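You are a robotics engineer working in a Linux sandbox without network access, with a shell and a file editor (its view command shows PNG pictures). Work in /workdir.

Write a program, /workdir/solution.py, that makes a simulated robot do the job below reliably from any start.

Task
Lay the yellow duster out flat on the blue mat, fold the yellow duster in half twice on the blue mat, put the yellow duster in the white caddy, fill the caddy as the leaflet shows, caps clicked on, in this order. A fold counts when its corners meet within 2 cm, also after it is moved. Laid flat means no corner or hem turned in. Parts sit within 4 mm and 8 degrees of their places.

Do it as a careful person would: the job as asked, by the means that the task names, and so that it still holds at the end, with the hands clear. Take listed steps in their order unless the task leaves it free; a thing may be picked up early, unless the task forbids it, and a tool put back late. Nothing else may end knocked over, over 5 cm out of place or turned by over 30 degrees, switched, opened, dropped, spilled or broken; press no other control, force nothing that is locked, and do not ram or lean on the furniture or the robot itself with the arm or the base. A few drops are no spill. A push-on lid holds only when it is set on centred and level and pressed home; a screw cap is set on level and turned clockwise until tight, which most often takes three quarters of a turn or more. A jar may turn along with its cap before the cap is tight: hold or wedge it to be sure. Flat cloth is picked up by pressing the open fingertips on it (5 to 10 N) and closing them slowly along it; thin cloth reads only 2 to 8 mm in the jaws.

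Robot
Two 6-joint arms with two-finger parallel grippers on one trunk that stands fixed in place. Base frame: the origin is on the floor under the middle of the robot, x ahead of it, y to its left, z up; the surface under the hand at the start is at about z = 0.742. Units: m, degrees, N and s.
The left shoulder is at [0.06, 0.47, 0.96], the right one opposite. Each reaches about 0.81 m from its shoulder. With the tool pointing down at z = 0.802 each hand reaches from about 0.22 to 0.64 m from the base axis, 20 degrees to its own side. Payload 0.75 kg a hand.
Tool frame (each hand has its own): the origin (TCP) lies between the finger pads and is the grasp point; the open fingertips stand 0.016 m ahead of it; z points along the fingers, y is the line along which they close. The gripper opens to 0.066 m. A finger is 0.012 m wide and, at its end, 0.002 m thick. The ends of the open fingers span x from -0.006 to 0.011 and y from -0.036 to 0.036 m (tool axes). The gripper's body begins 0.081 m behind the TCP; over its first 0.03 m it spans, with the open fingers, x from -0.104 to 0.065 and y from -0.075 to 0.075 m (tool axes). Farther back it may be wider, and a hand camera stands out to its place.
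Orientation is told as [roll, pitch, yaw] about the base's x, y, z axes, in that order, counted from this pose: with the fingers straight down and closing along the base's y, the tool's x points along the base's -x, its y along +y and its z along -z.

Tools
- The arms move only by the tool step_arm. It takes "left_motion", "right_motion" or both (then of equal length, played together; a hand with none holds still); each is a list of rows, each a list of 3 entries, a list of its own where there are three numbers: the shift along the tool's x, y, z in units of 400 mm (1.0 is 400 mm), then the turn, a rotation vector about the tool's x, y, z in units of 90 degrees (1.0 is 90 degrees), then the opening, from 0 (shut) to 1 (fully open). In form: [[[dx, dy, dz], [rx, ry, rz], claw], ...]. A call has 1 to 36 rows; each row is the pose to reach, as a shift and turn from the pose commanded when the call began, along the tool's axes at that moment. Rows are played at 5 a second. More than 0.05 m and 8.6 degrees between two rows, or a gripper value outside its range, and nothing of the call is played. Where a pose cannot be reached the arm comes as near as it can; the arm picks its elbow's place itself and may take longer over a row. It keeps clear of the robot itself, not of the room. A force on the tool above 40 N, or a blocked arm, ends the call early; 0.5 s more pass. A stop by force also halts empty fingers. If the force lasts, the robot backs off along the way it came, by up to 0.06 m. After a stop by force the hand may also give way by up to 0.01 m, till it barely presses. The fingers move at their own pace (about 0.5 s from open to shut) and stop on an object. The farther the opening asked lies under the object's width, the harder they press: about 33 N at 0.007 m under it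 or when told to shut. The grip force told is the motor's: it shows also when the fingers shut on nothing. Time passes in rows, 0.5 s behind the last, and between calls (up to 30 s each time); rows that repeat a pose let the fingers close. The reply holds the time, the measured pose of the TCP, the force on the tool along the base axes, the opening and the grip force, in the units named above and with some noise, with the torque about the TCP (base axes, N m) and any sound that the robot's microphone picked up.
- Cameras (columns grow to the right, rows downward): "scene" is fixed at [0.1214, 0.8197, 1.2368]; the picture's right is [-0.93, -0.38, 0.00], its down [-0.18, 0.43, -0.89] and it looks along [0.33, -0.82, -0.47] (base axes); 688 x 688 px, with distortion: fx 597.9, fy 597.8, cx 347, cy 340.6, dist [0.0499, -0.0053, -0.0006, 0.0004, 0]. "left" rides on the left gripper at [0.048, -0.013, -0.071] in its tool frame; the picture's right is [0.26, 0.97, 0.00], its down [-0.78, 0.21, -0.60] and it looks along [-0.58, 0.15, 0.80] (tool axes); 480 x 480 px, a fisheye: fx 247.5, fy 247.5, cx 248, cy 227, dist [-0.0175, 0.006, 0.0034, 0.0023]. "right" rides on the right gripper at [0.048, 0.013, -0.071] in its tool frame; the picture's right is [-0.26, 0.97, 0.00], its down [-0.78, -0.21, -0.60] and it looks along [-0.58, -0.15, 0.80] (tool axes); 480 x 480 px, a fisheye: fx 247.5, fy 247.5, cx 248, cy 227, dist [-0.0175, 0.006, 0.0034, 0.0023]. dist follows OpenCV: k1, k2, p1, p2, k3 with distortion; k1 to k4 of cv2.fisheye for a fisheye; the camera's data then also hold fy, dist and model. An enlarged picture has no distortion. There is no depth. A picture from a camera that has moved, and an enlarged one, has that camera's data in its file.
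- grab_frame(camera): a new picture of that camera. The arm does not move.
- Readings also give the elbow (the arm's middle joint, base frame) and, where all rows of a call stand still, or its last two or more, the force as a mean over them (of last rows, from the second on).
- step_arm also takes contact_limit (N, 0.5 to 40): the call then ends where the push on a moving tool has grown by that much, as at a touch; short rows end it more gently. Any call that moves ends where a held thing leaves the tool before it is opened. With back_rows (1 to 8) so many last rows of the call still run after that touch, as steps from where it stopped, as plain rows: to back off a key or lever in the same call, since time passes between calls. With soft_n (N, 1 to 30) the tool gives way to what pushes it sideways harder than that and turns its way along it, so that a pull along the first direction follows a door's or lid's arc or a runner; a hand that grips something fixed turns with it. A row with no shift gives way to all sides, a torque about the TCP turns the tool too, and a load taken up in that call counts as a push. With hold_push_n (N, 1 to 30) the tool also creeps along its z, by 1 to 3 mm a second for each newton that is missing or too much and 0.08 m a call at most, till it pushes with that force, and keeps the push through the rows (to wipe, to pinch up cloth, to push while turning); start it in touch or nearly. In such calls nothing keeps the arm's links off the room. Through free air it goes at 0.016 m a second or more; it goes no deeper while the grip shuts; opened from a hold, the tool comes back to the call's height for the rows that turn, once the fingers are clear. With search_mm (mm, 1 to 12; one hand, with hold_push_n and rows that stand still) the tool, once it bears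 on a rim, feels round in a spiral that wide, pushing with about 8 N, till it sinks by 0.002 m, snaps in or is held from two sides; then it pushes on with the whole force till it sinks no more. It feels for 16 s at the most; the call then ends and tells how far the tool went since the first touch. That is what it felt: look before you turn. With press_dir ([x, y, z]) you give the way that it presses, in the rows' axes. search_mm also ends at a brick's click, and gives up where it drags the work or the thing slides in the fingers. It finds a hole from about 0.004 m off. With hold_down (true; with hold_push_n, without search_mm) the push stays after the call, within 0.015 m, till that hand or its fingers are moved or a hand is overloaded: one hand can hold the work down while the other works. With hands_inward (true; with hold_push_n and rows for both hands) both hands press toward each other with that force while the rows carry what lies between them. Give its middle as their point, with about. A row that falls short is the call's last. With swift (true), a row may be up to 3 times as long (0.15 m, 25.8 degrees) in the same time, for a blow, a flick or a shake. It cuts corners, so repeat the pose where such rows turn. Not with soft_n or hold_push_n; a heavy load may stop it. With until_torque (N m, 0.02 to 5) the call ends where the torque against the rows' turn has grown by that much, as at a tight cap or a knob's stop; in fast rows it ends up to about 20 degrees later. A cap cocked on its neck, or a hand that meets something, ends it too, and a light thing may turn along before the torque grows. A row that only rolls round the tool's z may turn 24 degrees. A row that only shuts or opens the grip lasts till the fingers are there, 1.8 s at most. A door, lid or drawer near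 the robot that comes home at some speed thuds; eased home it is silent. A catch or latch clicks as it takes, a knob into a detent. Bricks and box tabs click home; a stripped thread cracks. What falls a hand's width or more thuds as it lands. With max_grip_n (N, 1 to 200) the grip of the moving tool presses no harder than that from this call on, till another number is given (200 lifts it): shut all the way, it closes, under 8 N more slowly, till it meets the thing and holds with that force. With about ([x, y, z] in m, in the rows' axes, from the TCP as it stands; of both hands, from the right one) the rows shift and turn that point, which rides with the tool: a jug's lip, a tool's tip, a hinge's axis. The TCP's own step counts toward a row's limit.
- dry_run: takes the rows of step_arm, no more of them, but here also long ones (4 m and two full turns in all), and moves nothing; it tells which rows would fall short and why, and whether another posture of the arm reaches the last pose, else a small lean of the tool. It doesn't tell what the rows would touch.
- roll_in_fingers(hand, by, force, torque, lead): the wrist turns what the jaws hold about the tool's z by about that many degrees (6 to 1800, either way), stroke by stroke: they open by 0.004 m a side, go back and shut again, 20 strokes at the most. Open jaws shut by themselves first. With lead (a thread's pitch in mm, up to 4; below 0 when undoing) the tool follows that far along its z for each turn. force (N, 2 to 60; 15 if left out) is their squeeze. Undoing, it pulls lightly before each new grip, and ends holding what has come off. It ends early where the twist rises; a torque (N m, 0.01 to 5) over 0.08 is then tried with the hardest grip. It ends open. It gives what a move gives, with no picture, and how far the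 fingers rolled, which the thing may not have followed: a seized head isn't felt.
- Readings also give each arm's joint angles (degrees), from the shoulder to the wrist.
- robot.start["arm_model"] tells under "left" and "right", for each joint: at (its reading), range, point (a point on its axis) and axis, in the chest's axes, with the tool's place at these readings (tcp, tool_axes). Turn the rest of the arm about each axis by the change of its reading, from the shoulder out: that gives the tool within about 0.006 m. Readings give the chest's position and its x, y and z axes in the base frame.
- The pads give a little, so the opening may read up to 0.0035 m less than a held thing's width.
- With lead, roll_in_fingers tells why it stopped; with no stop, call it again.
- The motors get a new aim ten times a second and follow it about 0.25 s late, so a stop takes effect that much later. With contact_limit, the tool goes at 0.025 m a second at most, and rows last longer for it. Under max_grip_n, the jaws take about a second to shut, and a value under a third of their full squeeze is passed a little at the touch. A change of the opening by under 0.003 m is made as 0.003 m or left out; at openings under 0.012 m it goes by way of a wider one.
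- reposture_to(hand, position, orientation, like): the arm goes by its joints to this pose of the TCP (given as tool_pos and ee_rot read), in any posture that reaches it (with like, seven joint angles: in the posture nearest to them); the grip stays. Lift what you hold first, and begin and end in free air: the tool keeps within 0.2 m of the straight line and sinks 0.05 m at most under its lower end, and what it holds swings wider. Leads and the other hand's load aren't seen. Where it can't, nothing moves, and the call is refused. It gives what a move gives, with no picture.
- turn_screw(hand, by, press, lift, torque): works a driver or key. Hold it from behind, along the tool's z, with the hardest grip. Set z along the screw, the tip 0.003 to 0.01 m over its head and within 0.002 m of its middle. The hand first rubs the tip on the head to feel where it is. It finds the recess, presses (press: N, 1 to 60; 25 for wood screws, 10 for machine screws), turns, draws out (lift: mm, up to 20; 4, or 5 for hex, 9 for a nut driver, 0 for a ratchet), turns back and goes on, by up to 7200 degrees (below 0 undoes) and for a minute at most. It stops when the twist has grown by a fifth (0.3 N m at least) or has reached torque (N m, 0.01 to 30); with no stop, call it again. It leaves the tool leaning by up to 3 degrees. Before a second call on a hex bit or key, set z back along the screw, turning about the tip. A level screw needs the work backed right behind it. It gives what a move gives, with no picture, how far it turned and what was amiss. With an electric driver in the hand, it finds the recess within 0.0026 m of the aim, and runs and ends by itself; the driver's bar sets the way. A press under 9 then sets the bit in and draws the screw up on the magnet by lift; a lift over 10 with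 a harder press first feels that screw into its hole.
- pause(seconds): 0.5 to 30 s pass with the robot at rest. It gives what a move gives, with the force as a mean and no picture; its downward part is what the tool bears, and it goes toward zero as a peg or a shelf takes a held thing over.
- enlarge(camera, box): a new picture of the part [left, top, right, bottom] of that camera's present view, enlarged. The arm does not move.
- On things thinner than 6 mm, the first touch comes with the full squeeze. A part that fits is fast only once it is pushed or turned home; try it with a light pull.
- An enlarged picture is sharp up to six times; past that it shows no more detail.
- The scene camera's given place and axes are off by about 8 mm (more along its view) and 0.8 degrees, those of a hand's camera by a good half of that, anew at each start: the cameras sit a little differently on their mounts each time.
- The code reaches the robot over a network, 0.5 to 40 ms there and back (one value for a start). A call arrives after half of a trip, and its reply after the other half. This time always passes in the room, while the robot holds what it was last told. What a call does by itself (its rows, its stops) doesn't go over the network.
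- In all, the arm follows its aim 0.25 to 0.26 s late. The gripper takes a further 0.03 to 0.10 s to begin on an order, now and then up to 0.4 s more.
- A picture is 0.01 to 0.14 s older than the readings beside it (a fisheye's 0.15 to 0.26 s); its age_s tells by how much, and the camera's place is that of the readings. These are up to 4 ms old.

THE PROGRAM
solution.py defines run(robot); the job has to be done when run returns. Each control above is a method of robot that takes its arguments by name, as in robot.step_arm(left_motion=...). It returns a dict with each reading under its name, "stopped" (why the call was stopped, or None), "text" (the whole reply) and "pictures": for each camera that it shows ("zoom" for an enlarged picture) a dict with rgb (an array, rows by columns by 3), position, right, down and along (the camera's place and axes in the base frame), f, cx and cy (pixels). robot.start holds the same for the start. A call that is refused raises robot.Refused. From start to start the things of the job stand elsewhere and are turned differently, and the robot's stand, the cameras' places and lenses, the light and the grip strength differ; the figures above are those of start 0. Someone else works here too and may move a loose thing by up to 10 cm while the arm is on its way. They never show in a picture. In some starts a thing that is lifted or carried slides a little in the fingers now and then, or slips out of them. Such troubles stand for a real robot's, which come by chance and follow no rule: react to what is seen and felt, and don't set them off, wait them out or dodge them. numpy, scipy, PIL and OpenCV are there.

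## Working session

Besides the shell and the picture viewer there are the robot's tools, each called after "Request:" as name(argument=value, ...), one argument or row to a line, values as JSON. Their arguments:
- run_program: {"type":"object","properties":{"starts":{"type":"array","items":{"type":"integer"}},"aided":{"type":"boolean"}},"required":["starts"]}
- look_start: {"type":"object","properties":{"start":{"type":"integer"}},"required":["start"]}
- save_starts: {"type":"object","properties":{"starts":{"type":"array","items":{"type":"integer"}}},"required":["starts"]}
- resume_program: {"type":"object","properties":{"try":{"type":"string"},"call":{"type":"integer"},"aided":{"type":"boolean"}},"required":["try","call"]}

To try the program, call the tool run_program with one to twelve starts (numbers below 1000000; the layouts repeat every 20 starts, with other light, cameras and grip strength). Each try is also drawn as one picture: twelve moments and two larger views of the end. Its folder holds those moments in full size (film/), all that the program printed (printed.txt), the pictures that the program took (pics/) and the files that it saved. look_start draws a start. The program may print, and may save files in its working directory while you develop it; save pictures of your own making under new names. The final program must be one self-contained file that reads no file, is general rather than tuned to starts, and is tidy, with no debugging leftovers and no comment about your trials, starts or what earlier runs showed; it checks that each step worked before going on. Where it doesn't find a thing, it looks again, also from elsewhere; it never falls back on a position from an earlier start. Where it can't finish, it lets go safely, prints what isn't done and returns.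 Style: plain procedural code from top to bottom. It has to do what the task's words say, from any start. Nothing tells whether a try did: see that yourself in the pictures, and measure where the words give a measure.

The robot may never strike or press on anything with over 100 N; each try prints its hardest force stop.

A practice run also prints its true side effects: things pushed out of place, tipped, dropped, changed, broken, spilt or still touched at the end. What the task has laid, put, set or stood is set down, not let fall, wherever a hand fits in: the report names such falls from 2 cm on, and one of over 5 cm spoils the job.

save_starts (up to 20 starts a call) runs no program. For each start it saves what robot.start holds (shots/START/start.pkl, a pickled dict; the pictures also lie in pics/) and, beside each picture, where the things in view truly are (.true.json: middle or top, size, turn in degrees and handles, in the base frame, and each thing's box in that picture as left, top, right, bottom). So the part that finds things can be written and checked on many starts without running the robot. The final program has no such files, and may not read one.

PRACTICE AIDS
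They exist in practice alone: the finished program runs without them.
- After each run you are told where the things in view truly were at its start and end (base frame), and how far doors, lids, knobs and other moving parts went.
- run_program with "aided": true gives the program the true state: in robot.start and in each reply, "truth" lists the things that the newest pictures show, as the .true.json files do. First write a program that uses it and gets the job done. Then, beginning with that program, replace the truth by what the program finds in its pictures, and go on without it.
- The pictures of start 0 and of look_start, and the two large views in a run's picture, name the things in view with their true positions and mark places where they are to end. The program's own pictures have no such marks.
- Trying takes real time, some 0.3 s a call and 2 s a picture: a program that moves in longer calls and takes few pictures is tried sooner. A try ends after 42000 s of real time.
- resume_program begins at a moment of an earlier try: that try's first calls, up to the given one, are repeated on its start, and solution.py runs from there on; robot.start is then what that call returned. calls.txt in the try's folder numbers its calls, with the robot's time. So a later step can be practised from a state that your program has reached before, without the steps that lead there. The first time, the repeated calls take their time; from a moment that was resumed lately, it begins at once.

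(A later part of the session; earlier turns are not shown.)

View /workdir/v/a.png

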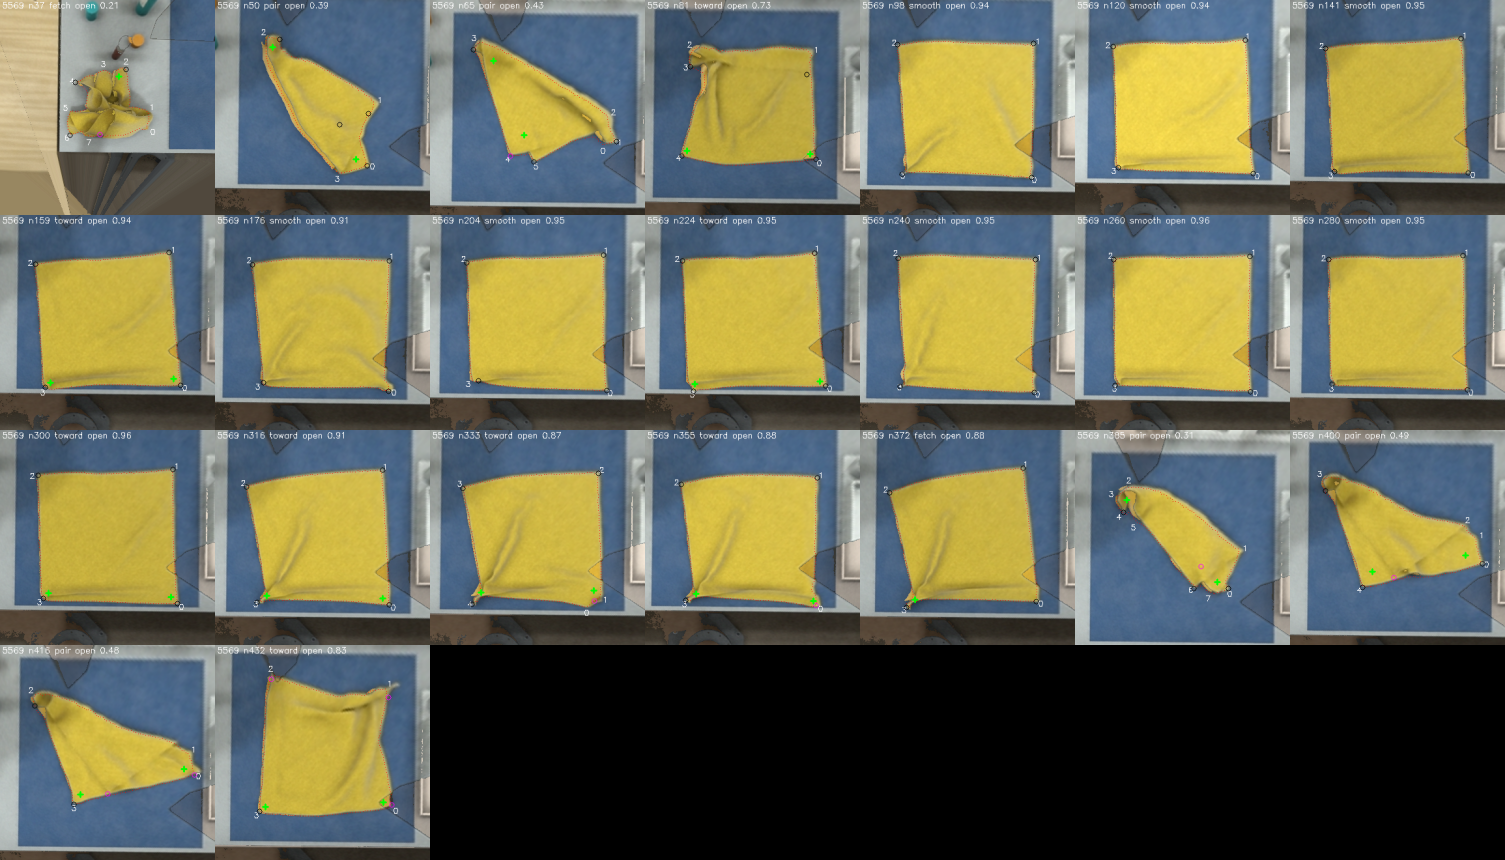

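```bash
cd /workdir; wc -l src/*.py; cat src/j_fold.py
```

```text
    31 src/a_head.py
   162 src/b_kin.py
   203 src/c_motion.py
   143 src/d_camera.py
   149 src/e_calib.py
   101 src/f_clear.py
   218 src/g_clothsee.py
   283 src/h_clothdo.py
   186 src/i_unfold.py
   377 src/j_fold.py
   278 src/k_partsee.py
   481 src/l_partdo.py
    33 src/m_main.py
  2645 total


# ---------------------------------------------------------------- folding the duster and putting it away

LAYING = ((0.06, 1.04), (0.36, 0.82), (0.6, 0.5), (0.82, 0.24), (1, 0))      # share of the way, and of the hanging length that is still aloft


def tipped(R, toward, by):
    """Tool axes swung so that the fingers point more toward a direction of the plan."""
    return rotvec(np.radians(by) * np.cross(at_height(toward, 0), UP)) @ R


def pointing(hand, xy, height, R, toward, wish):
    """A pose with the shut fingertips at xy, swung toward a direction as nearly by the wished angle, and sideways as little, as reach and room allow."""
    room, side = obstacles(), direction(angle_of(toward) + 90)
    swings = [(by, aside) for by in np.arange(-50, 51, 2.5) for aside in np.arange(-40, 41, 2.5)]
    for by, aside in sorted(swings, key=lambda swing: (swing[0] - wish) ** 2 + 2 * swing[1] ** 2):
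        goal = tips_at(xy, MAT_Z + height, tipped(tipped(R, side, aside), toward, by), 0.0)
        if reachable(hand, *goal[:2], 0.004):
            body = fine_balls(*goal[:2], 0.012)
            if gap(body, room) > 0.005 and (body[:, 2] - body[:, 3])[body[:, 3] > 0].min() > MAT_Z + 0.004:
                return goal
    dbg('unreached', hand, np.round(xy, 3), height)  #DBG
    return holding(hand, xy, height, yaw_of(R))


def far_hand():
    """The hand that takes the far side of the strip for the second fold."""
    return "right" if S["mat"][1] < 0.035 else "left"


def fold_over(start, end, heading, slack, length):
    """Lift the held line, so that the cloth falls in half, and lay it down along a way: gently at first, lest a hem turn under."""
    (left, _), (right, _) = grip_of("left"), grip_of("right")
    middle, back, half = (left + right) / 2, unit(start - end), (norm(left - right) - slack) / 2 * direction(heading)
    axes = {h: turn_z(wrap(heading - angle_of(left - right))) @ S["aim"][h][1] for h in HANDS}
    marks = [(middle, 0.1)] + [(xy, length + 0.022) for xy in (middle, (middle + start) / 2, start)]
    marks += [(start + t * (end - start), max(0.02, share * length)) for t, share in LAYING]
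    inner = min(HANDS, key=lambda h: SIDE[h] * half[0])
    for _ in range(4):
        ways = {h: [pointing(h, xy + SIDE[h] * half, height, axes[h], back, 5) for xy, height in marks] for h in HANDS}
        if way_gap(ways) > 0.032:
            break
        axes[inner] = tipped(axes[inner], -SIDE[inner] * half, 4)
    move({h: way[:4] for h, way in ways.items()}, step=0.03, hold=2)
    peek('left', 'hang', 0.14)  #DBG
    if not still_held():
        return False
    move({h: way[4:] for h, way in ways.items()}, step=0.025, hold=1)
    peek('left', 'down', 0.14)  #DBG
    let_go(HANDS)
    return True


def first_fold(cloth):
    """Lift the duster by the middles of its sides and lay it down away from the robot, the lower half a little longer."""
    near, far = by_nearness(cloth["corners"])
    middles = {h: far[h] + (near[h] - far[h]) * 9 / 16 for h in HANDS}
    across = unit(middles["left"] - middles["right"])
    middles = {h: edge_at(cloth, middles[h], -SIDE[h] * across) for h in HANDS}
    found = pair_poses({h: pinch_options(h, middles[h] - SIDE[h] * 0.013 * across, angle_of(across), 0.044, 20, -SIDE[h] * 90) for h in HANDS})
    snap(cloth, found and found[1], 'flat')  #DBG
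    if not found or not pinch(found[1]):
        return False
    end = np.array([max(S["mat"][0] - MAT_HALF[0] + 0.025, 0.305) + 0.155, S["mat"][1] + np.clip(SIDE[far_hand()] * 0.06 - S["mat"][1], -0.03, 0.04)])
    return fold_over(end - [0.22, 0], end, 90, -0.002, 0.157)


def loose_corner(cloth, side):
    """The near corner, on a side, of the rectangle round the folded duster, and the two outward directions there."""
    near, far = by_nearness(cloth["box"])
    return near[side], np.array([unit(near[side] - far[side]), unit(near[side] - near[OTHER[side]])])


def extent(cloth, within):
    """The duster's depth and width, so far from its left and near sides."""
    corner, sides = loose_corner(cloth, "left")
    inside = (corner - cloth["outline"]) @ sides.T
    return np.ptp(inside[inside[:, 1] < within, 0]), np.ptp(inside[inside[:, 0] < within, 1])


def read_corner(hand, corner, sides, layers):
    """Look at the loose corners from close by.

    Returns that of the uppermost layer or None, the corner of the angle that holds them all, and those that stand out under it."""
    for near in (corner, corner - 0.025 * sides[0]):
        view = look(hand, box_round(near - 0.016 * sides.sum(0), 0.055))
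        at = at_height(near, ground_at(near - 0.03 * sides.sum(0)) + layers * LAYER + 0.002)
        top = top_corner(view, at, sides)
        DEV['log'][-1]['view'].update(tag='ply%d' % layers, at=at, sides=sides, top=top, lower=[])  #DBG
        if top is not None:
            outer, rim = outer_corners(view, at - layers * LAYER / 2 * UP, sides)
            lower = [point for point in outer if norm(point - top) > 0.007]
            DEV['log'][-1]['view'].update(lower=lower + [rim])  #DBG
            dbg('read', hand[0], (top * 1000).round().tolist(), 'rim', ((rim - top) * 1000).round().tolist(), [((p - top) * 1000).round().tolist() for p in lower])  #DBG
            return top, rim, sorted(lower, key=lambda point: -point @ sides[0])
    return None, None, []


def go_over_corners(corners):
    """Take hands over loose corners, from where they see them and can stroke them. Returns their poses, or None."""
    inward = {hand: -unit(sides.sum(0)) for hand, (_, sides) in corners.items()}
    found = pair_poses({h: corner_options(h, corners[h][0], inward[h], 0.026, STROKING, 3, angle_of(inward[h]), [0.03 * inward[h]]) for h in corners})
    hovers = found and {hand: raised((*goal[:2], JAW), 0.06) for hand, goal in found[1].items()}
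    if hovers:
        travel({hand: hovers.get(hand, rest_pose(hand)) for hand in HANDS}, hold=1)
    return hovers


def stroke_from(hovers, spots, slides, layers):
    """Go down from where the hands hover, stroke the duster from spots on by so much, and go back."""
    goals = {}
    for hand, spot in spots.items():
        p, R, _ = hovers[hand]
        goals[hand] = tips_at(spot, (p + R @ TIP)[2] - 0.06 + layers * LAYER, R, STROKING)
    move({hand: [raised(goal, 0.04), raised(goal, 0.012)] for hand, goal in goals.items()}, step=0.025)
    stroke(goals, slides)
    move({hand: [goal, hovers[hand]] for hand, goal in lifted_off(goals, 0.03).items()}, step=0.025, hold=1)


def even_out(cloth):
    """Stroke the corners of the strip's upper layer onto those of the lower one. Returns the middle between them, or None."""
    corners = {hand: loose_corner(cloth, hand) for hand in HANDS}
    hovers, below, open_hands = go_over_corners(corners), {}, list(HANDS)
    for attempt in range(6 if hovers else 0):
        spots, slides = {}, {}
        for hand in list(open_hands):
            corner, sides = corners[hand]
            top, _, lower = read_corner(hand, corner, sides, 2)
            if attempt == 0 and lower:
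                below[hand] = lower[0]
            if top is not None and hand in below:
                slide = below[hand] + [-0.001 + 0.001 * SIDE[hand], -0.0065 + 0.0015 * SIDE[hand]] - top
                if norm(slide) < 0.0045 + 0.0007 * attempt:
                    open_hands.remove(hand)
                else:
                    spots[hand], slides[hand] = top - (0.016, 0.016, 0.026)[attempt % 3] * sides.sum(0), at_most(slide, 0.04)
        tcloth('even%d' % attempt)  #DBG
        if not open_hands:
            return (below["left"] + below["right"]) / 2
        if len(below) < 2 or attempt == 5:
            break
        if spots:
            stroke_from(hovers, spots, slides, 2)
    return None


def hem_at(view, near, inward, z):
    """Where the duster begins, at a height, on the line through a point. Seen at a flat angle it looks pale."""
    line, (h, s, _) = near + np.arange(-0.02, 0.02, 0.00025)[:, None] * inward, hsv(view)
    seen = sample(((h > 25) & (h < 90) & (s > 0.2)).astype(np.float32), project(view, np.c_[line, np.full(len(line), z)])[None])[0]
    return line[np.cumsum(0.4 - seen).argmax()]


def margin_at(hand, near, inward):
    """Look at the hem about a point. Returns where the duster begins, and how far its lower layer lies bare there."""
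    view = look(hand, box_round(near + 0.01 * inward, 0.045))
    hem = hem_at(view, near, inward, MAT_Z + 0.001)
    edges = edges_at(view, at_height(hem + 0.005 * inward, MAT_Z + 0.004), -inward)
    DEV['log'][-1]['view'].update(tag='hem', at=at_height(hem, MAT_Z), sides=np.array([-inward, direction(angle_of(inward) + 90)]), top=edges[0][0] if edges else None, lower=[hem])  #DBG
    return hem, max(0.0, (edges[0][0] - hem) @ inward) if edges else 0.0


def press_on_margin(hand, goal, inward, wish):
    """Bring the heels of the leaning fingertips to bear so far inside the hem, by sight. Returns the pose that did it."""
    for attempt in range(3):
        press_down({hand: goal}, 7)
        p, R = pose(hand)
        heels = [p + R @ [HEEL, side * (goal[2] / 2 - 0.004), TIP[2]] for side in (-1, 1)]
        view = look(hand, box_round(heels[0] / 2 + heels[1] / 2, 0.035))
        lack = wish - np.mean([(heel[:2] - hem_at(view, heel[:2], inward, heel[2])) @ inward for heel in heels])
        DEV['log'][-1]['view'].update(tag='heel', heels=heels, hems=[hem_at(view, heel[:2], inward, heel[2]) for heel in heels])  #DBG
        dbg('heel', round((wish - lack) * 1000, 1), 'wish', round(wish * 1000, 1), 'z', round((heels[0][2] - MAT_Z) * 1000, 1))  #DBG
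        if -0.0018 < lack < 0.001 or attempt == 2:
            break
        goal = slid(goal, at_most(lack * inward, 0.006))
        move({hand: [lifted_off({hand: goal}, 0.012)[hand], raised(goal, 0.025), raised(goal, 0.011)]}, step=0.015)
    move(shifted([hand], {hand: V['bias'] * inward}))
    return goal


def second_fold(cloth, hem):
    """Lift the strip by its middle and lay it down toward the caddy.

    At the open side a margin of the lower hem is laid bare: the fingertips pinch that, and the pads take the upper hem with it."""
    far, outer, inner = by_nearness(cloth["corners"])[1], far_hand(), OTHER[far_hand()]
    inward = -loose_corner(cloth, "left")[1][0]
    hem, crease = edge_at(cloth, hem, inward), edge_at(cloth, (far["left"] + far["right"]) / 2 + [0, 0.002], -inward)

    def poses():
        ridge = angle_of(inward)
        found = pair_poses({inner: pinch_options(inner, hem + 0.0095 * inward, ridge, 0.044, 20, ridge, tilts=range(V['lean'], 46, 3)),
                            outer: pinch_options(outer, crease - 0.004 * inward, ridge, 0.044, 20, ridge, tilts=[V['c_lean']])}, 0.04)
        return found and found[1]

    goals = poses()
    snap(cloth, goals, 'strip')  #DBG
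    if not goals:
        return False
    travel({inner: raised(goals[inner], 0.05), outer: raised(slid(goals[outer], [0.01, SIDE[outer] * 0.17]), 0.13)}, hold=1)
    for attempt in range(4):
        hem, bare = margin_at(inner, hem, inward)
        dbg('hem', hem.round(4), crease.round(4), 'bare', round(bare * 1000))  #DBG
        goals, lack = poses() or goals, 0.008 - bare
        if abs(lack) < 0.0021 or attempt == 3:
            break
        pushing = {inner: raised(slid(goals[inner], (bare + 0.0075) * inward), 2 * LAYER)}
        approach(pushing)
        stroke(pushing, {inner: (lack + 0.0025 * np.sign(lack)) * inward})
        move({inner: [lifted_off(pushing, 0.02)[inner], raised(goals[inner], 0.05)]}, step=0.025, hold=1)
    move({outer: [raised(slid(goals[outer], [0.01, SIDE[outer] * 0.06]), 0.06), raised(goals[outer], 0.05)]})
    approach(goals)
    press_down({outer: goals[outer]}, 7)
    goals[inner] = press_on_margin(inner, goals[inner], inward, np.clip(bare / 2 + 0.0007, 0.004, 0.0055))
    nip({inner: goals[inner]})
    peek(inner, 'nipped', 0.035)  #DBG
    if not take_up(goals):
        return False
    peek(inner, 'lifted', 0.059)  #DBG
    x = (grip_of("left")[0] + grip_of("right")[0])[0] / 2
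    end = np.array([x, max(S["mat"][1] - MAT_HALF[1] + 0.035, -0.1) if outer == "right" else 0.0])
    reach = np.sqrt(0.72 ** 2 - (grip_of("right")[0][0] - S["shoulder"]["right"][0]) ** 2) + S["shoulder"]["right"][1]
    return fold_over(np.array([x, min(end[1] + 0.23, reach)]), end, 90 + SIDE[inner] * 90, -0.003, 0.137)


def pat_down(hover, hand, tip, outward, layers):
    """Come down aslant on the tip of a corner, so that it lies flat if it stood up, and go back."""
    goal = tips_at(tip - 0.005 * outward, ground_at(tip) + layers * LAYER + 0.001, hover[1], STROKING)
    move({hand: [raised(slid(goal, -0.024 * outward), 0.04), raised(slid(goal, -0.02 * outward), 0.018), raised(slid(goal, -0.002 * outward), 0.005)]}, step=0.02)
    move({hand: pressed(hand, goal, 4)}, step=0.008, hold=1)
    move({hand: [lifted_off({hand: goal}, 0.03)[hand], hover]}, step=0.025, hold=1)


def square_up(cloth):
    """Pat the uppermost of the four corners down, and stroke it toward the others if it lies far off them. Tells whether they then meet."""
    corner, sides = loose_corner(cloth, "left")
    hovers = go_over_corners({"left": (corner, sides)})
    for attempt in range(4 if hovers else 0):
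        top, rim, _ = read_corner("left", corner, sides, 4)
        tcloth('sq%d' % attempt)  #DBG
        if top is None or norm(rim - top) > 0.04:
            return False
        if attempt == 0:
            pat_down(hovers["left"], "left", top, unit(sides.sum(0)), 4)
        elif (rim - top) @ sides[0] < 0.013 and (rim - top) @ sides[1] < 0.011:
            return True
        elif attempt < 3:
            stroke_from(hovers, {"left": top - 0.016 * sides.sum(0)}, {"left": np.maximum(sides @ (rim - top) - [0.007, 0.005], 0) @ sides}, 4)
    return False


def sweep_axes(hand, points, inward):
    """The most upright tool axes, closing along inward, that reach all the points; or None."""
    for skew in (0, 7.5, 15, 22.5):
        heading = bearing(hand, points[0]) + wrap(angle_of(inward) + 90 - bearing(hand, points[0]), 180)
        heading += skew * np.sign(wrap(bearing(hand, points[0]) - heading))
        tilt = least_tilt(hand, points, heading, 45, 0.006, 7.5) or least_tilt(hand, points, heading, 45, 0.006)
        if tilt is not None:
            return facing(heading, tilt)
    return None


def sweep_up(hand, edge, inward, R, depth):
    """Pin all four layers with one fingertip, and with the other sweep their edge up against it. Tells whether cloth is held."""
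    pin, thick = edge + depth * inward, 4 * LAYER
    along = R[:2, 1] * np.sign(R[:2, 1] @ inward)

    def bearing_pose(opening):
        roll = np.degrees(np.arcsin(thick / max(opening, 3.5 * thick)))
        height = ground_at(edge) + 0.0055 * np.sqrt(1 - R[2, 2] ** 2) - 0.001 + min(thick, opening / 3.5) / 2
        return tips_at(pin - along * max(opening, 0.006) / 2, height, tipped(R, along, roll), opening)

    first = bearing_pose(depth + 0.008)
    approach({hand: first})
    if not press_down({hand: first}, 8):
        return False
    rows = [slid(bearing_pose(opening), V['over'] * min(1, (k + 1) / 3) * inward) for k, opening in enumerate(np.linspace(first[2], 0.006, 7)[1:])]
    follow({hand: [pressed(hand, row, 8) for row in rows]}, max_grip_n=CLOTH_GRIP)
    set_jaws({hand: 0.0}, hold=1, max_grip_n=CLOTH_GRIP)
    move({hand: tips_at(pin + 0.004 * inward, MAT_Z + 0.03, R, 0.0)}, step=0.015, hold=1)
    peek(hand, 'swept')  #DBG
    return has_cloth(hand)


def put_away(cloth, aside):
    """Take the folded duster up by its right side, so far from the middle of that, and draw it over the caddy's wall into the tray."""
    near, far = by_nearness(cloth["box"])
    centre, inward, depth = cloth["box"].mean(0) + aside * unit(far["right"] - near["right"]), unit(near["left"] - near["right"]), V['depth']
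    edge = edge_at(cloth, centre, inward)
    pin, R = edge + depth * inward, sweep_axes("right", [at_height(edge + 0.01 * inward, MAT_Z + z) for z in (0.01, 0.05)], inward)
    snap(cloth, [edge], 'packet')  #DBG
    if R is None or not sweep_up("right", edge, inward, R, depth):
        let_go(["right"])
        return False
    back = direction(S["caddy"][2] + 90)
    R, last = turn_z(wrap(angle_of(back) - angle_of(inward))) @ R, S["caddy"][:2] + ((pin - centre) @ inward - 0.004) * back + aside * direction(S["caddy"][2])
    marks = [(pin - 0.04 * inward, 0.05), (last + 0.17 * back, 0.07), (last + 0.07 * back, 0.07), (last + 0.012 * back, 0.045), (last, 0.02)]
    way = [pointing("right", xy, height, R, back, 0) for xy, height in marks if (pin - xy) @ back > 0.03]
    move({"right": way}, step=0.02)
    peek('right', 'in', 0.14)  #DBG
    held = has_cloth("right")
    let_go(["right"], 0.03)
    return held


def packet_meets(cloth):
    """Look at the loose corners in the tray from outside them. Tells whether they still meet."""
    corner, sides = loose_corner(cloth, "left")
    for heading in (-45, -30, -15, 0):
        goal = tips_at(corner - 0.012 * sides.sum(0), FLOOR_Z + 0.085, facing(heading), JAW)
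        if reachable("right", *goal[:2]):
            break
    travel({"right": goal, "left": rest_pose("left")}, hold=1)
    top, rim, _ = read_corner("right", corner, sides, 4)
    return top is not None and norm(rim - top) < 0.014


def measures(cloth, least, most, within=1.0):
    """Tells whether the duster's depth and width lie between two pairs of values. A layer that is off, seen or not, changes them."""
    dbg('SIZE', [round(x * 1000) for x in extent(cloth, within)], round(cloth['share'], 3))  #DBG
    return np.all(np.less(least, extent(cloth, within)) & np.less(extent(cloth, within), most))


def is_packet(cloth, deepest):
    return cloth["share"] < 0.3 and measures(cloth, (0.154, 0.154), (deepest, 0.173), 0.06)


def fold_twice(cloth):
    """Fold the flat duster in half, and in half again. Returns what is then seen of it, and whether its corners meet."""
    mark('FLAT', cloth)  #DBG
    folded, cloth = first_fold(cloth), find_cloth(work_centre())
    mark('FOLD1', cloth)  #DBG
    if not folded or not measures(cloth, (0.169, 0.3), (0.205, 0.34)):
        return cloth, False
    hem, cloth = even_out(cloth), find_cloth(work_centre())
    mark('ALIGNED', cloth)  #DBG
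    for _ in range(2):
        if hem is None or not measures(cloth, (0.156, 0.3), (0.169, 0.335)):
            return cloth, False
        folded, cloth = second_fold(cloth, hem), find_cloth(work_centre())
        mark('FOLD2', cloth)  #DBG
        if folded:
            break
    if not folded or not is_packet(cloth, 0.18):
        return cloth, False
    square, cloth = square_up(cloth), find_cloth(cloth["centre"])
    mark('EVEN2', cloth)  #DBG
    return cloth, square and is_packet(cloth, 0.176)


def into_tray(cloth):
    """Put the folded duster in the caddy. Returns what is then seen of it, and whether it lies in the tray with its corners together."""
    find_caddy()
    for aside in (0.005, 0.022, -0.014):
        carried = put_away(cloth, aside)
        cloth = find_cloth(S["caddy"][:2] if carried else cloth["centre"], 0.2)
        mark('TRAY' if carried else 'NOPUT', cloth)  #DBG
        if not is_packet(cloth, 0.176):
            break
        reach = np.abs((cloth["outline"] - S["caddy"][:2]) @ turn_z(S["caddy"][2])[:2, :2]).max()
        dbg('reach', round(reach * 1000))  #DBG
        if reach < TRAY_HALF + 0.004:
            return cloth, packet_meets(cloth)
        if not on_mat(cloth["corners"]):
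            break
    return cloth, False


def stow_duster(cloth):
    """Lay the duster out, fold it and put it in the caddy. Where a check fails, open it out again and begin anew."""
    toward, done = unit([1, -0.35]), False
    while not done:
        cloth, done = fold_twice(lay_flat(cloth, toward))
        if done:
            cloth, done = into_tray(cloth)
        toward = direction(135 if cloth["share"] < 0.4 else 180)
        dbg('VERDICT', done)  #DBG
```

```bash
cd /workdir; cat src/i_unfold.py src/m_main.py
```

```text
# ---------------------------------------------------------------- laying the duster out

PATIENCE = 3600                          # after so many seconds the duster is not opened out any more


def by_nearness(corners):
    """The near and the far corners of a quadrangle, each by the hand on its side."""
    turns = [np.roll(corners, -i, 0) for i in range(4)]
    near_left, near_right, far_right, far_left = max(turns, key=lambda c: unit(c[2] + c[3] - c[0] - c[1])[0])
    return {"left": near_left, "right": near_right}, {"left": far_left, "right": far_right}


def is_corner(cloth, point):
    return any(norm(tip["at"] - point) < 0.011 and 60 < tip["angle"] < 112 for tip in cloth["tips"])


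def is_hem(cloth, a, b, shortest, straight=0.022):
    return is_corner(cloth, a) and is_corner(cloth, b) and shortest < norm(a - b) < SIDE_LENGTH + 0.02 and bulge(cloth["outline"], a, b) < straight


def is_flat(cloth):
    corners = cloth["corners"]
    return cloth["share"] > 0.98 and all(is_hem(cloth, a, b, 0.299, 0.012) for a, b in zip(corners, np.roll(corners, 1, 0)))


def is_nearly_flat(cloth):
    corners = cloth["corners"]
    return cloth["share"] > 0.9 and all(norm(a - b) > 0.27 and bulge(cloth["outline"], a, b) < 0.026 for a, b in zip(corners, np.roll(corners, 1, 0)))


def fetch(cloth, toward, attempt):
    """Take the duster by one corner, if it can be the farthest toward a direction, and drag it out on the mat."""
    inset, opening = ((0.022, 0.04), (0.032, 0.05), (0.045, 0.04))[attempt % 3]
    tips = sorted(cloth["tips"], key=lambda tip: 0.0006 * max(0, tip["angle"] - 110) - tip["at"] @ toward)
    for tip in tips + [dict(at=cloth["centre"], inward=-toward)]:
        hands = sorted(HANDS, key=lambda hand: SIDE[hand] * (-0.08 - tip["at"][1]))
        for hand in hands if (tip["at"] + inset * tip["inward"])[0] > S["mat"][0] - MAT_HALF[0] + 0.01 else []:
            for _, goal in corner_options(hand, tip["at"], tip["inward"], inset, opening, 0.3)[:1]:
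                snap(cloth, {hand: goal}, 'fetch')  #DBG
                return pinch({hand: goal}) and drag_out(hand)
    return False


def promise(cloth, a, b, kite):
    """How well the duster should open when it hangs from two tips. What hung lowest last time lies nearest, and is a true corner."""
    length = norm(a["at"] - b["at"])
    sharp = np.prod([np.interp(tip["angle"], [100, 140], [1, 0.5]) for tip in (a, b)])
    if kite:
        return np.exp((length - 0.4) / 0.05) * sharp
    lowest = min(a["at"][0], b["at"][0]) - cloth["outline"][:, 0].min()
    return (sharp * np.exp(-((length - 0.295) / 0.07) ** 2) * np.interp(lowest, [0.01, 0.1], [1, 0.6])
            * np.interp(bulge(cloth["outline"], a["at"], b["at"]), [0.01, 0.06], [1, 0.4]))


def best_pair(cloth, kite, attempt):
    """Poses with which to take the duster by the two tips that promise most, or None.

    Where two corners may lie on each other, the pinch is set back so that it takes the upper one alone."""
    pairs = [(promise(cloth, left, right, kite), left, right) for left in cloth["tips"] for right in cloth["tips"]
             if norm(left["at"] - right["at"]) > 0.15 and abs(wrap(angle_of(left["at"] - right["at"]) - 90)) < 100]
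    best = None
    for worth, left, right in sorted(pairs, key=lambda pair: -pair[0]):
        if best is not None and worth < best[0]:
            break
        skew, options = wrap(angle_of(left["at"] - right["at"]) - 90), {}
        for hand, tip in zip(HANDS, (left, right)):
            doubled = not kite and cloth["share"] < 0.7 and tip["angle"] > 72
            inset, opening = (((0.038, 0.036), (0.055, 0.04), (0.022, 0.036)) if doubled else ((0.025, 0.044), (0.035, 0.05), (0.02, 0.044)))[attempt % 3]
            options[hand] = corner_options(hand, tip["at"], tip["inward"], inset, opening, 0.3, skew - SIDE[hand] * 35)
        found = pair_poses(options)
        if found and (best is None or worth * (1 - 0.03 * found[0]) > best[0]):
            best = worth * (1 - 0.03 * found[0]), found[1]


def spread_away(goals):
    """Lift the duster by two points and lay it down away from the robot; aslant if it hangs by its diagonal."""
    centre = work_centre()
    near = np.array([max(0.27, centre[0] - 0.21), centre[1]])
    if not pinch(goals):
        return False
    hang_up(near, 0.33, 90, 0.02)
    if not still_held():
        return False
    span = stretch(0.39)
    if span < 0.325:
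        lay_down(near, centre + [0.15, 0], 0.33, 90, span)
    else:
        carry(line_ways([(near + [0.01, 0.04], 0.27, 62, span)]))
        lay_down(near + [0.01, 0.04], np.array([centre[0] + 0.07, S["mat"][1] - 0.005]), 0.27, 62, span)
    let_go(HANDS)
    return True


def near_corner_poses(corners, inset, opening, gives=None):
    near, far = by_nearness(corners)
    inward = {h: unit(unit(far[h] - near[h]) + unit(near[OTHER[h]] - near[h])) for h in HANDS}
    found = pair_poses({h: corner_options(h, near[h] + (gives[h] if gives else 0), inward[h], inset, opening, 3) for h in HANDS})
    return found and found[1]


def square_at(centre, turn=0.0):
    return centre + SIDE_LENGTH / 2 * np.array([[-1, -1], [1, -1], [1, 1], [-1, 1]]) @ turn_z(turn)[:2, :2].T


def spread_toward(cloth, attempt):
    """Lift the duster by its near corners, lay it down toward the robot and spread the corners out again."""
    inset, opening, give = 0.018 + 0.004 * (attempt % 2), 0.032 + 0.006 * (attempt % 2), 0.003
    centre, near = work_centre(), by_nearness(cloth["corners"])[0]
    goals = near_corner_poses(cloth["corners"], inset, opening)
    ends = near_corner_poses(square_at(centre), inset, opening, {h: np.array([0, -SIDE[h] * give]) for h in HANDS})
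    snap(cloth, goals, 'toward')  #DBG
    if not goals or not ends or not pinch(goals, {h: (give + 0.002) * unit(near[OTHER[h]] - near[h]) for h in HANDS}):
        return False
    far = np.array([min(centre[0] + 0.21, 0.69), centre[1]])
    span = SIDE_LENGTH - inset * 2 ** 0.5 - 2 * give
    hang_up(far, 0.32, 90, held_span() - span)
    if not still_held():
        return False
    lay_down(far, centre + [inset / 2 ** 0.5 - SIDE_LENGTH / 2 + 0.008, 0], 0.32, 90, span)
    unpinch(ends, {h: np.array([-0.004, SIDE[h] * (give + 0.005)]) for h in HANDS})
    return True


def iron(points, inward, pulls):
    """Skim out over two points of the hem, to knock flat what stands up there, and on the way pull them out."""
    options, runs = {}, {}
    for hand in HANDS:
        for runs[hand] in np.outer([-0.026, -0.014, 0.0], inward[hand]):
            options[hand] = corner_options(hand, points[hand], inward[hand], 0.028, STROKING, 0, None, [0.03 * inward[hand], pulls[hand] + runs[hand]])
            if options[hand]:
                break
    found = pair_poses({hand: options[hand] for hand in HANDS if options[hand]})
    dbg('iron', found and list(found[1]), *[(pulls[h] * 1000).round().tolist() for h in HANDS])  #DBG
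    if found:
        goals = {h: raised(goal, 0.002) for h, goal in found[1].items()}
        approach({h: slid(goal, 0.03 * inward[h]) for h, goal in goals.items()})
        move({h: [raised(slid(goal, 0.025 * inward[h]), 0.004), raised(goal, 0.004)] for h, goal in goals.items()}, step=0.012)
        stroke(goals, pulls)
        move({h: [goal, slid(goal, runs[h]), raised(slid(goal, runs[h]), 0.04)] for h, goal in lifted_off(goals, 0.004).items()}, step=0.012)


def smooth(cloth):
    """Stroke the corners, and the sides if they are drawn in, out to where they lie when the duster is flat."""
    corners, centre = cloth["corners"], cloth["corners"].mean(0)
    ideal = square_at(centre, np.degrees(np.angle(((corners - centre) @ [1, 1j] * 1j ** -np.arange(4)).sum())) + 135)
    (near, far), (ideal_near, ideal_far) = by_nearness(corners), by_nearness(ideal)
    across = {h: unit(ideal_near[OTHER[h]] - ideal_near[h]) for h in HANDS}
    waist = {h: edge_at(cloth, centre, across[h]) for h in HANDS}
    lack = SIDE_LENGTH - norm(waist["left"] - waist["right"])
    if lack > 0.012:
        iron(waist, across, {h: -(lack / 2 + 0.003) * across[h] for h in HANDS})
    for row, ideal_row in ((near, ideal_near), (far, ideal_far)):
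        inward = {h: unit(centre - row[h]) for h in HANDS}
        iron(row, inward, {h: at_most(ideal_row[h] - row[h] - 0.004 * inward[h], 0.03) for h in HANDS})


def lay_flat(cloth, toward):
    """Open the duster out, beginning with its corner that lies toward a direction. Returns what is seen of it when it is flat."""
    last, best, idle, spreads, smoothings = None, 0.0, 0 if cloth["share"] > 0.45 else 9, 0, 0
    for step in range(100):
        near, whole = by_nearness(cloth["corners"])[0], on_mat(cloth["corners"])
        best, idle = (cloth["share"], 0) if last and cloth["share"] > best + 0.08 else (best, idle + (last != "smoothed"))
        dbg('STEP', step, last, round(cloth['share'], 3), (norm(cloth['corners'] - np.roll(cloth['corners'], 1, 0)) * 1000).round().tolist(), [int(is_corner(cloth, c)) for c in cloth['corners']], tgaps()); tcloth('step')  #DBG
        if last == "smoothed" and whole and is_flat(cloth):
            return cloth
        if S["reply"]["t"] > PATIENCE:
            break
        if smoothings < (2 if cloth["share"] < 0.95 else 3) and whole and is_nearly_flat(cloth):
            snap(cloth, {}, 'smooth')  #DBG
            smooth(cloth)
            last, smoothings = "smoothed", smoothings + 1
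        elif idle > 5 or not on_mat(cloth["centre"], 0.06):
            last, best, smoothings = "kite" if fetch(cloth, toward, step) else None, 0.0, 0
            toward = direction(180 + 40 * (step % 3 - 1)) if last else toward
        elif last != "missed" and (cloth["share"] > 0.88 and norm(near["left"] - near["right"]) > 0.28
                                   or cloth["share"] > 0.72 and is_hem(cloth, near["left"], near["right"], 0.285 if last == "laid" else 0.295)):
            last, spreads, smoothings = "spread" if spread_toward(cloth, spreads) else "missed", spreads + 1, 0
        else:
            goals = best_pair(cloth, last == "kite", idle)
            snap(cloth, goals, 'pair')  #DBG
            last, idle, smoothings = ("laid", idle, 0) if goals and spread_away(goals) else (last, idle + 1, 0)
        cloth = find_cloth(work_centre() if last else cloth["centre"])
    raise GiveUp("the duster does not lie flat")


# ---------------------------------------------------------------- the job


def withdraw():
    """Set down what a hand may still hold, and take both hands clear."""
    for hand in HANDS:
        if S["aim"][hand][2] == 0 and width(hand) > 0.0008:
            move({hand: (at_height(pose(hand)[0], MAT_Z + 0.015),)}, step=0.01, contact_limit=10)
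            let_go([hand], JAW)
    travel({hand: rest_pose(hand) for hand in HANDS})


def run(robot):
    begin(robot)
    try:
        views = calibrate()
        heap = describe_cloth(views) or find_cloth(S["mat"][:2])
        find_caddy()
        search_parts(list(SHAPES))
        clear_mat(views, heap["centre"])
        stow_duster(find_cloth(heap["centre"]))
        S["duster stowed"] = True
        checkpoint('duster')  #DBG
        find_caddy()
        fill_caddy()
        print("The folded duster and the kit are in the caddy.")
    except (GiveUp, robot.Refused) as trouble:
        left = ["duster"] * ("duster stowed" not in S) + [name for name in SHAPES if name not in S["stowed"]]
        print("Stopped: %s. Not in place: %s." % (trouble, ", ".join(left)))
    withdraw()
    mark('END')  #DBG
```

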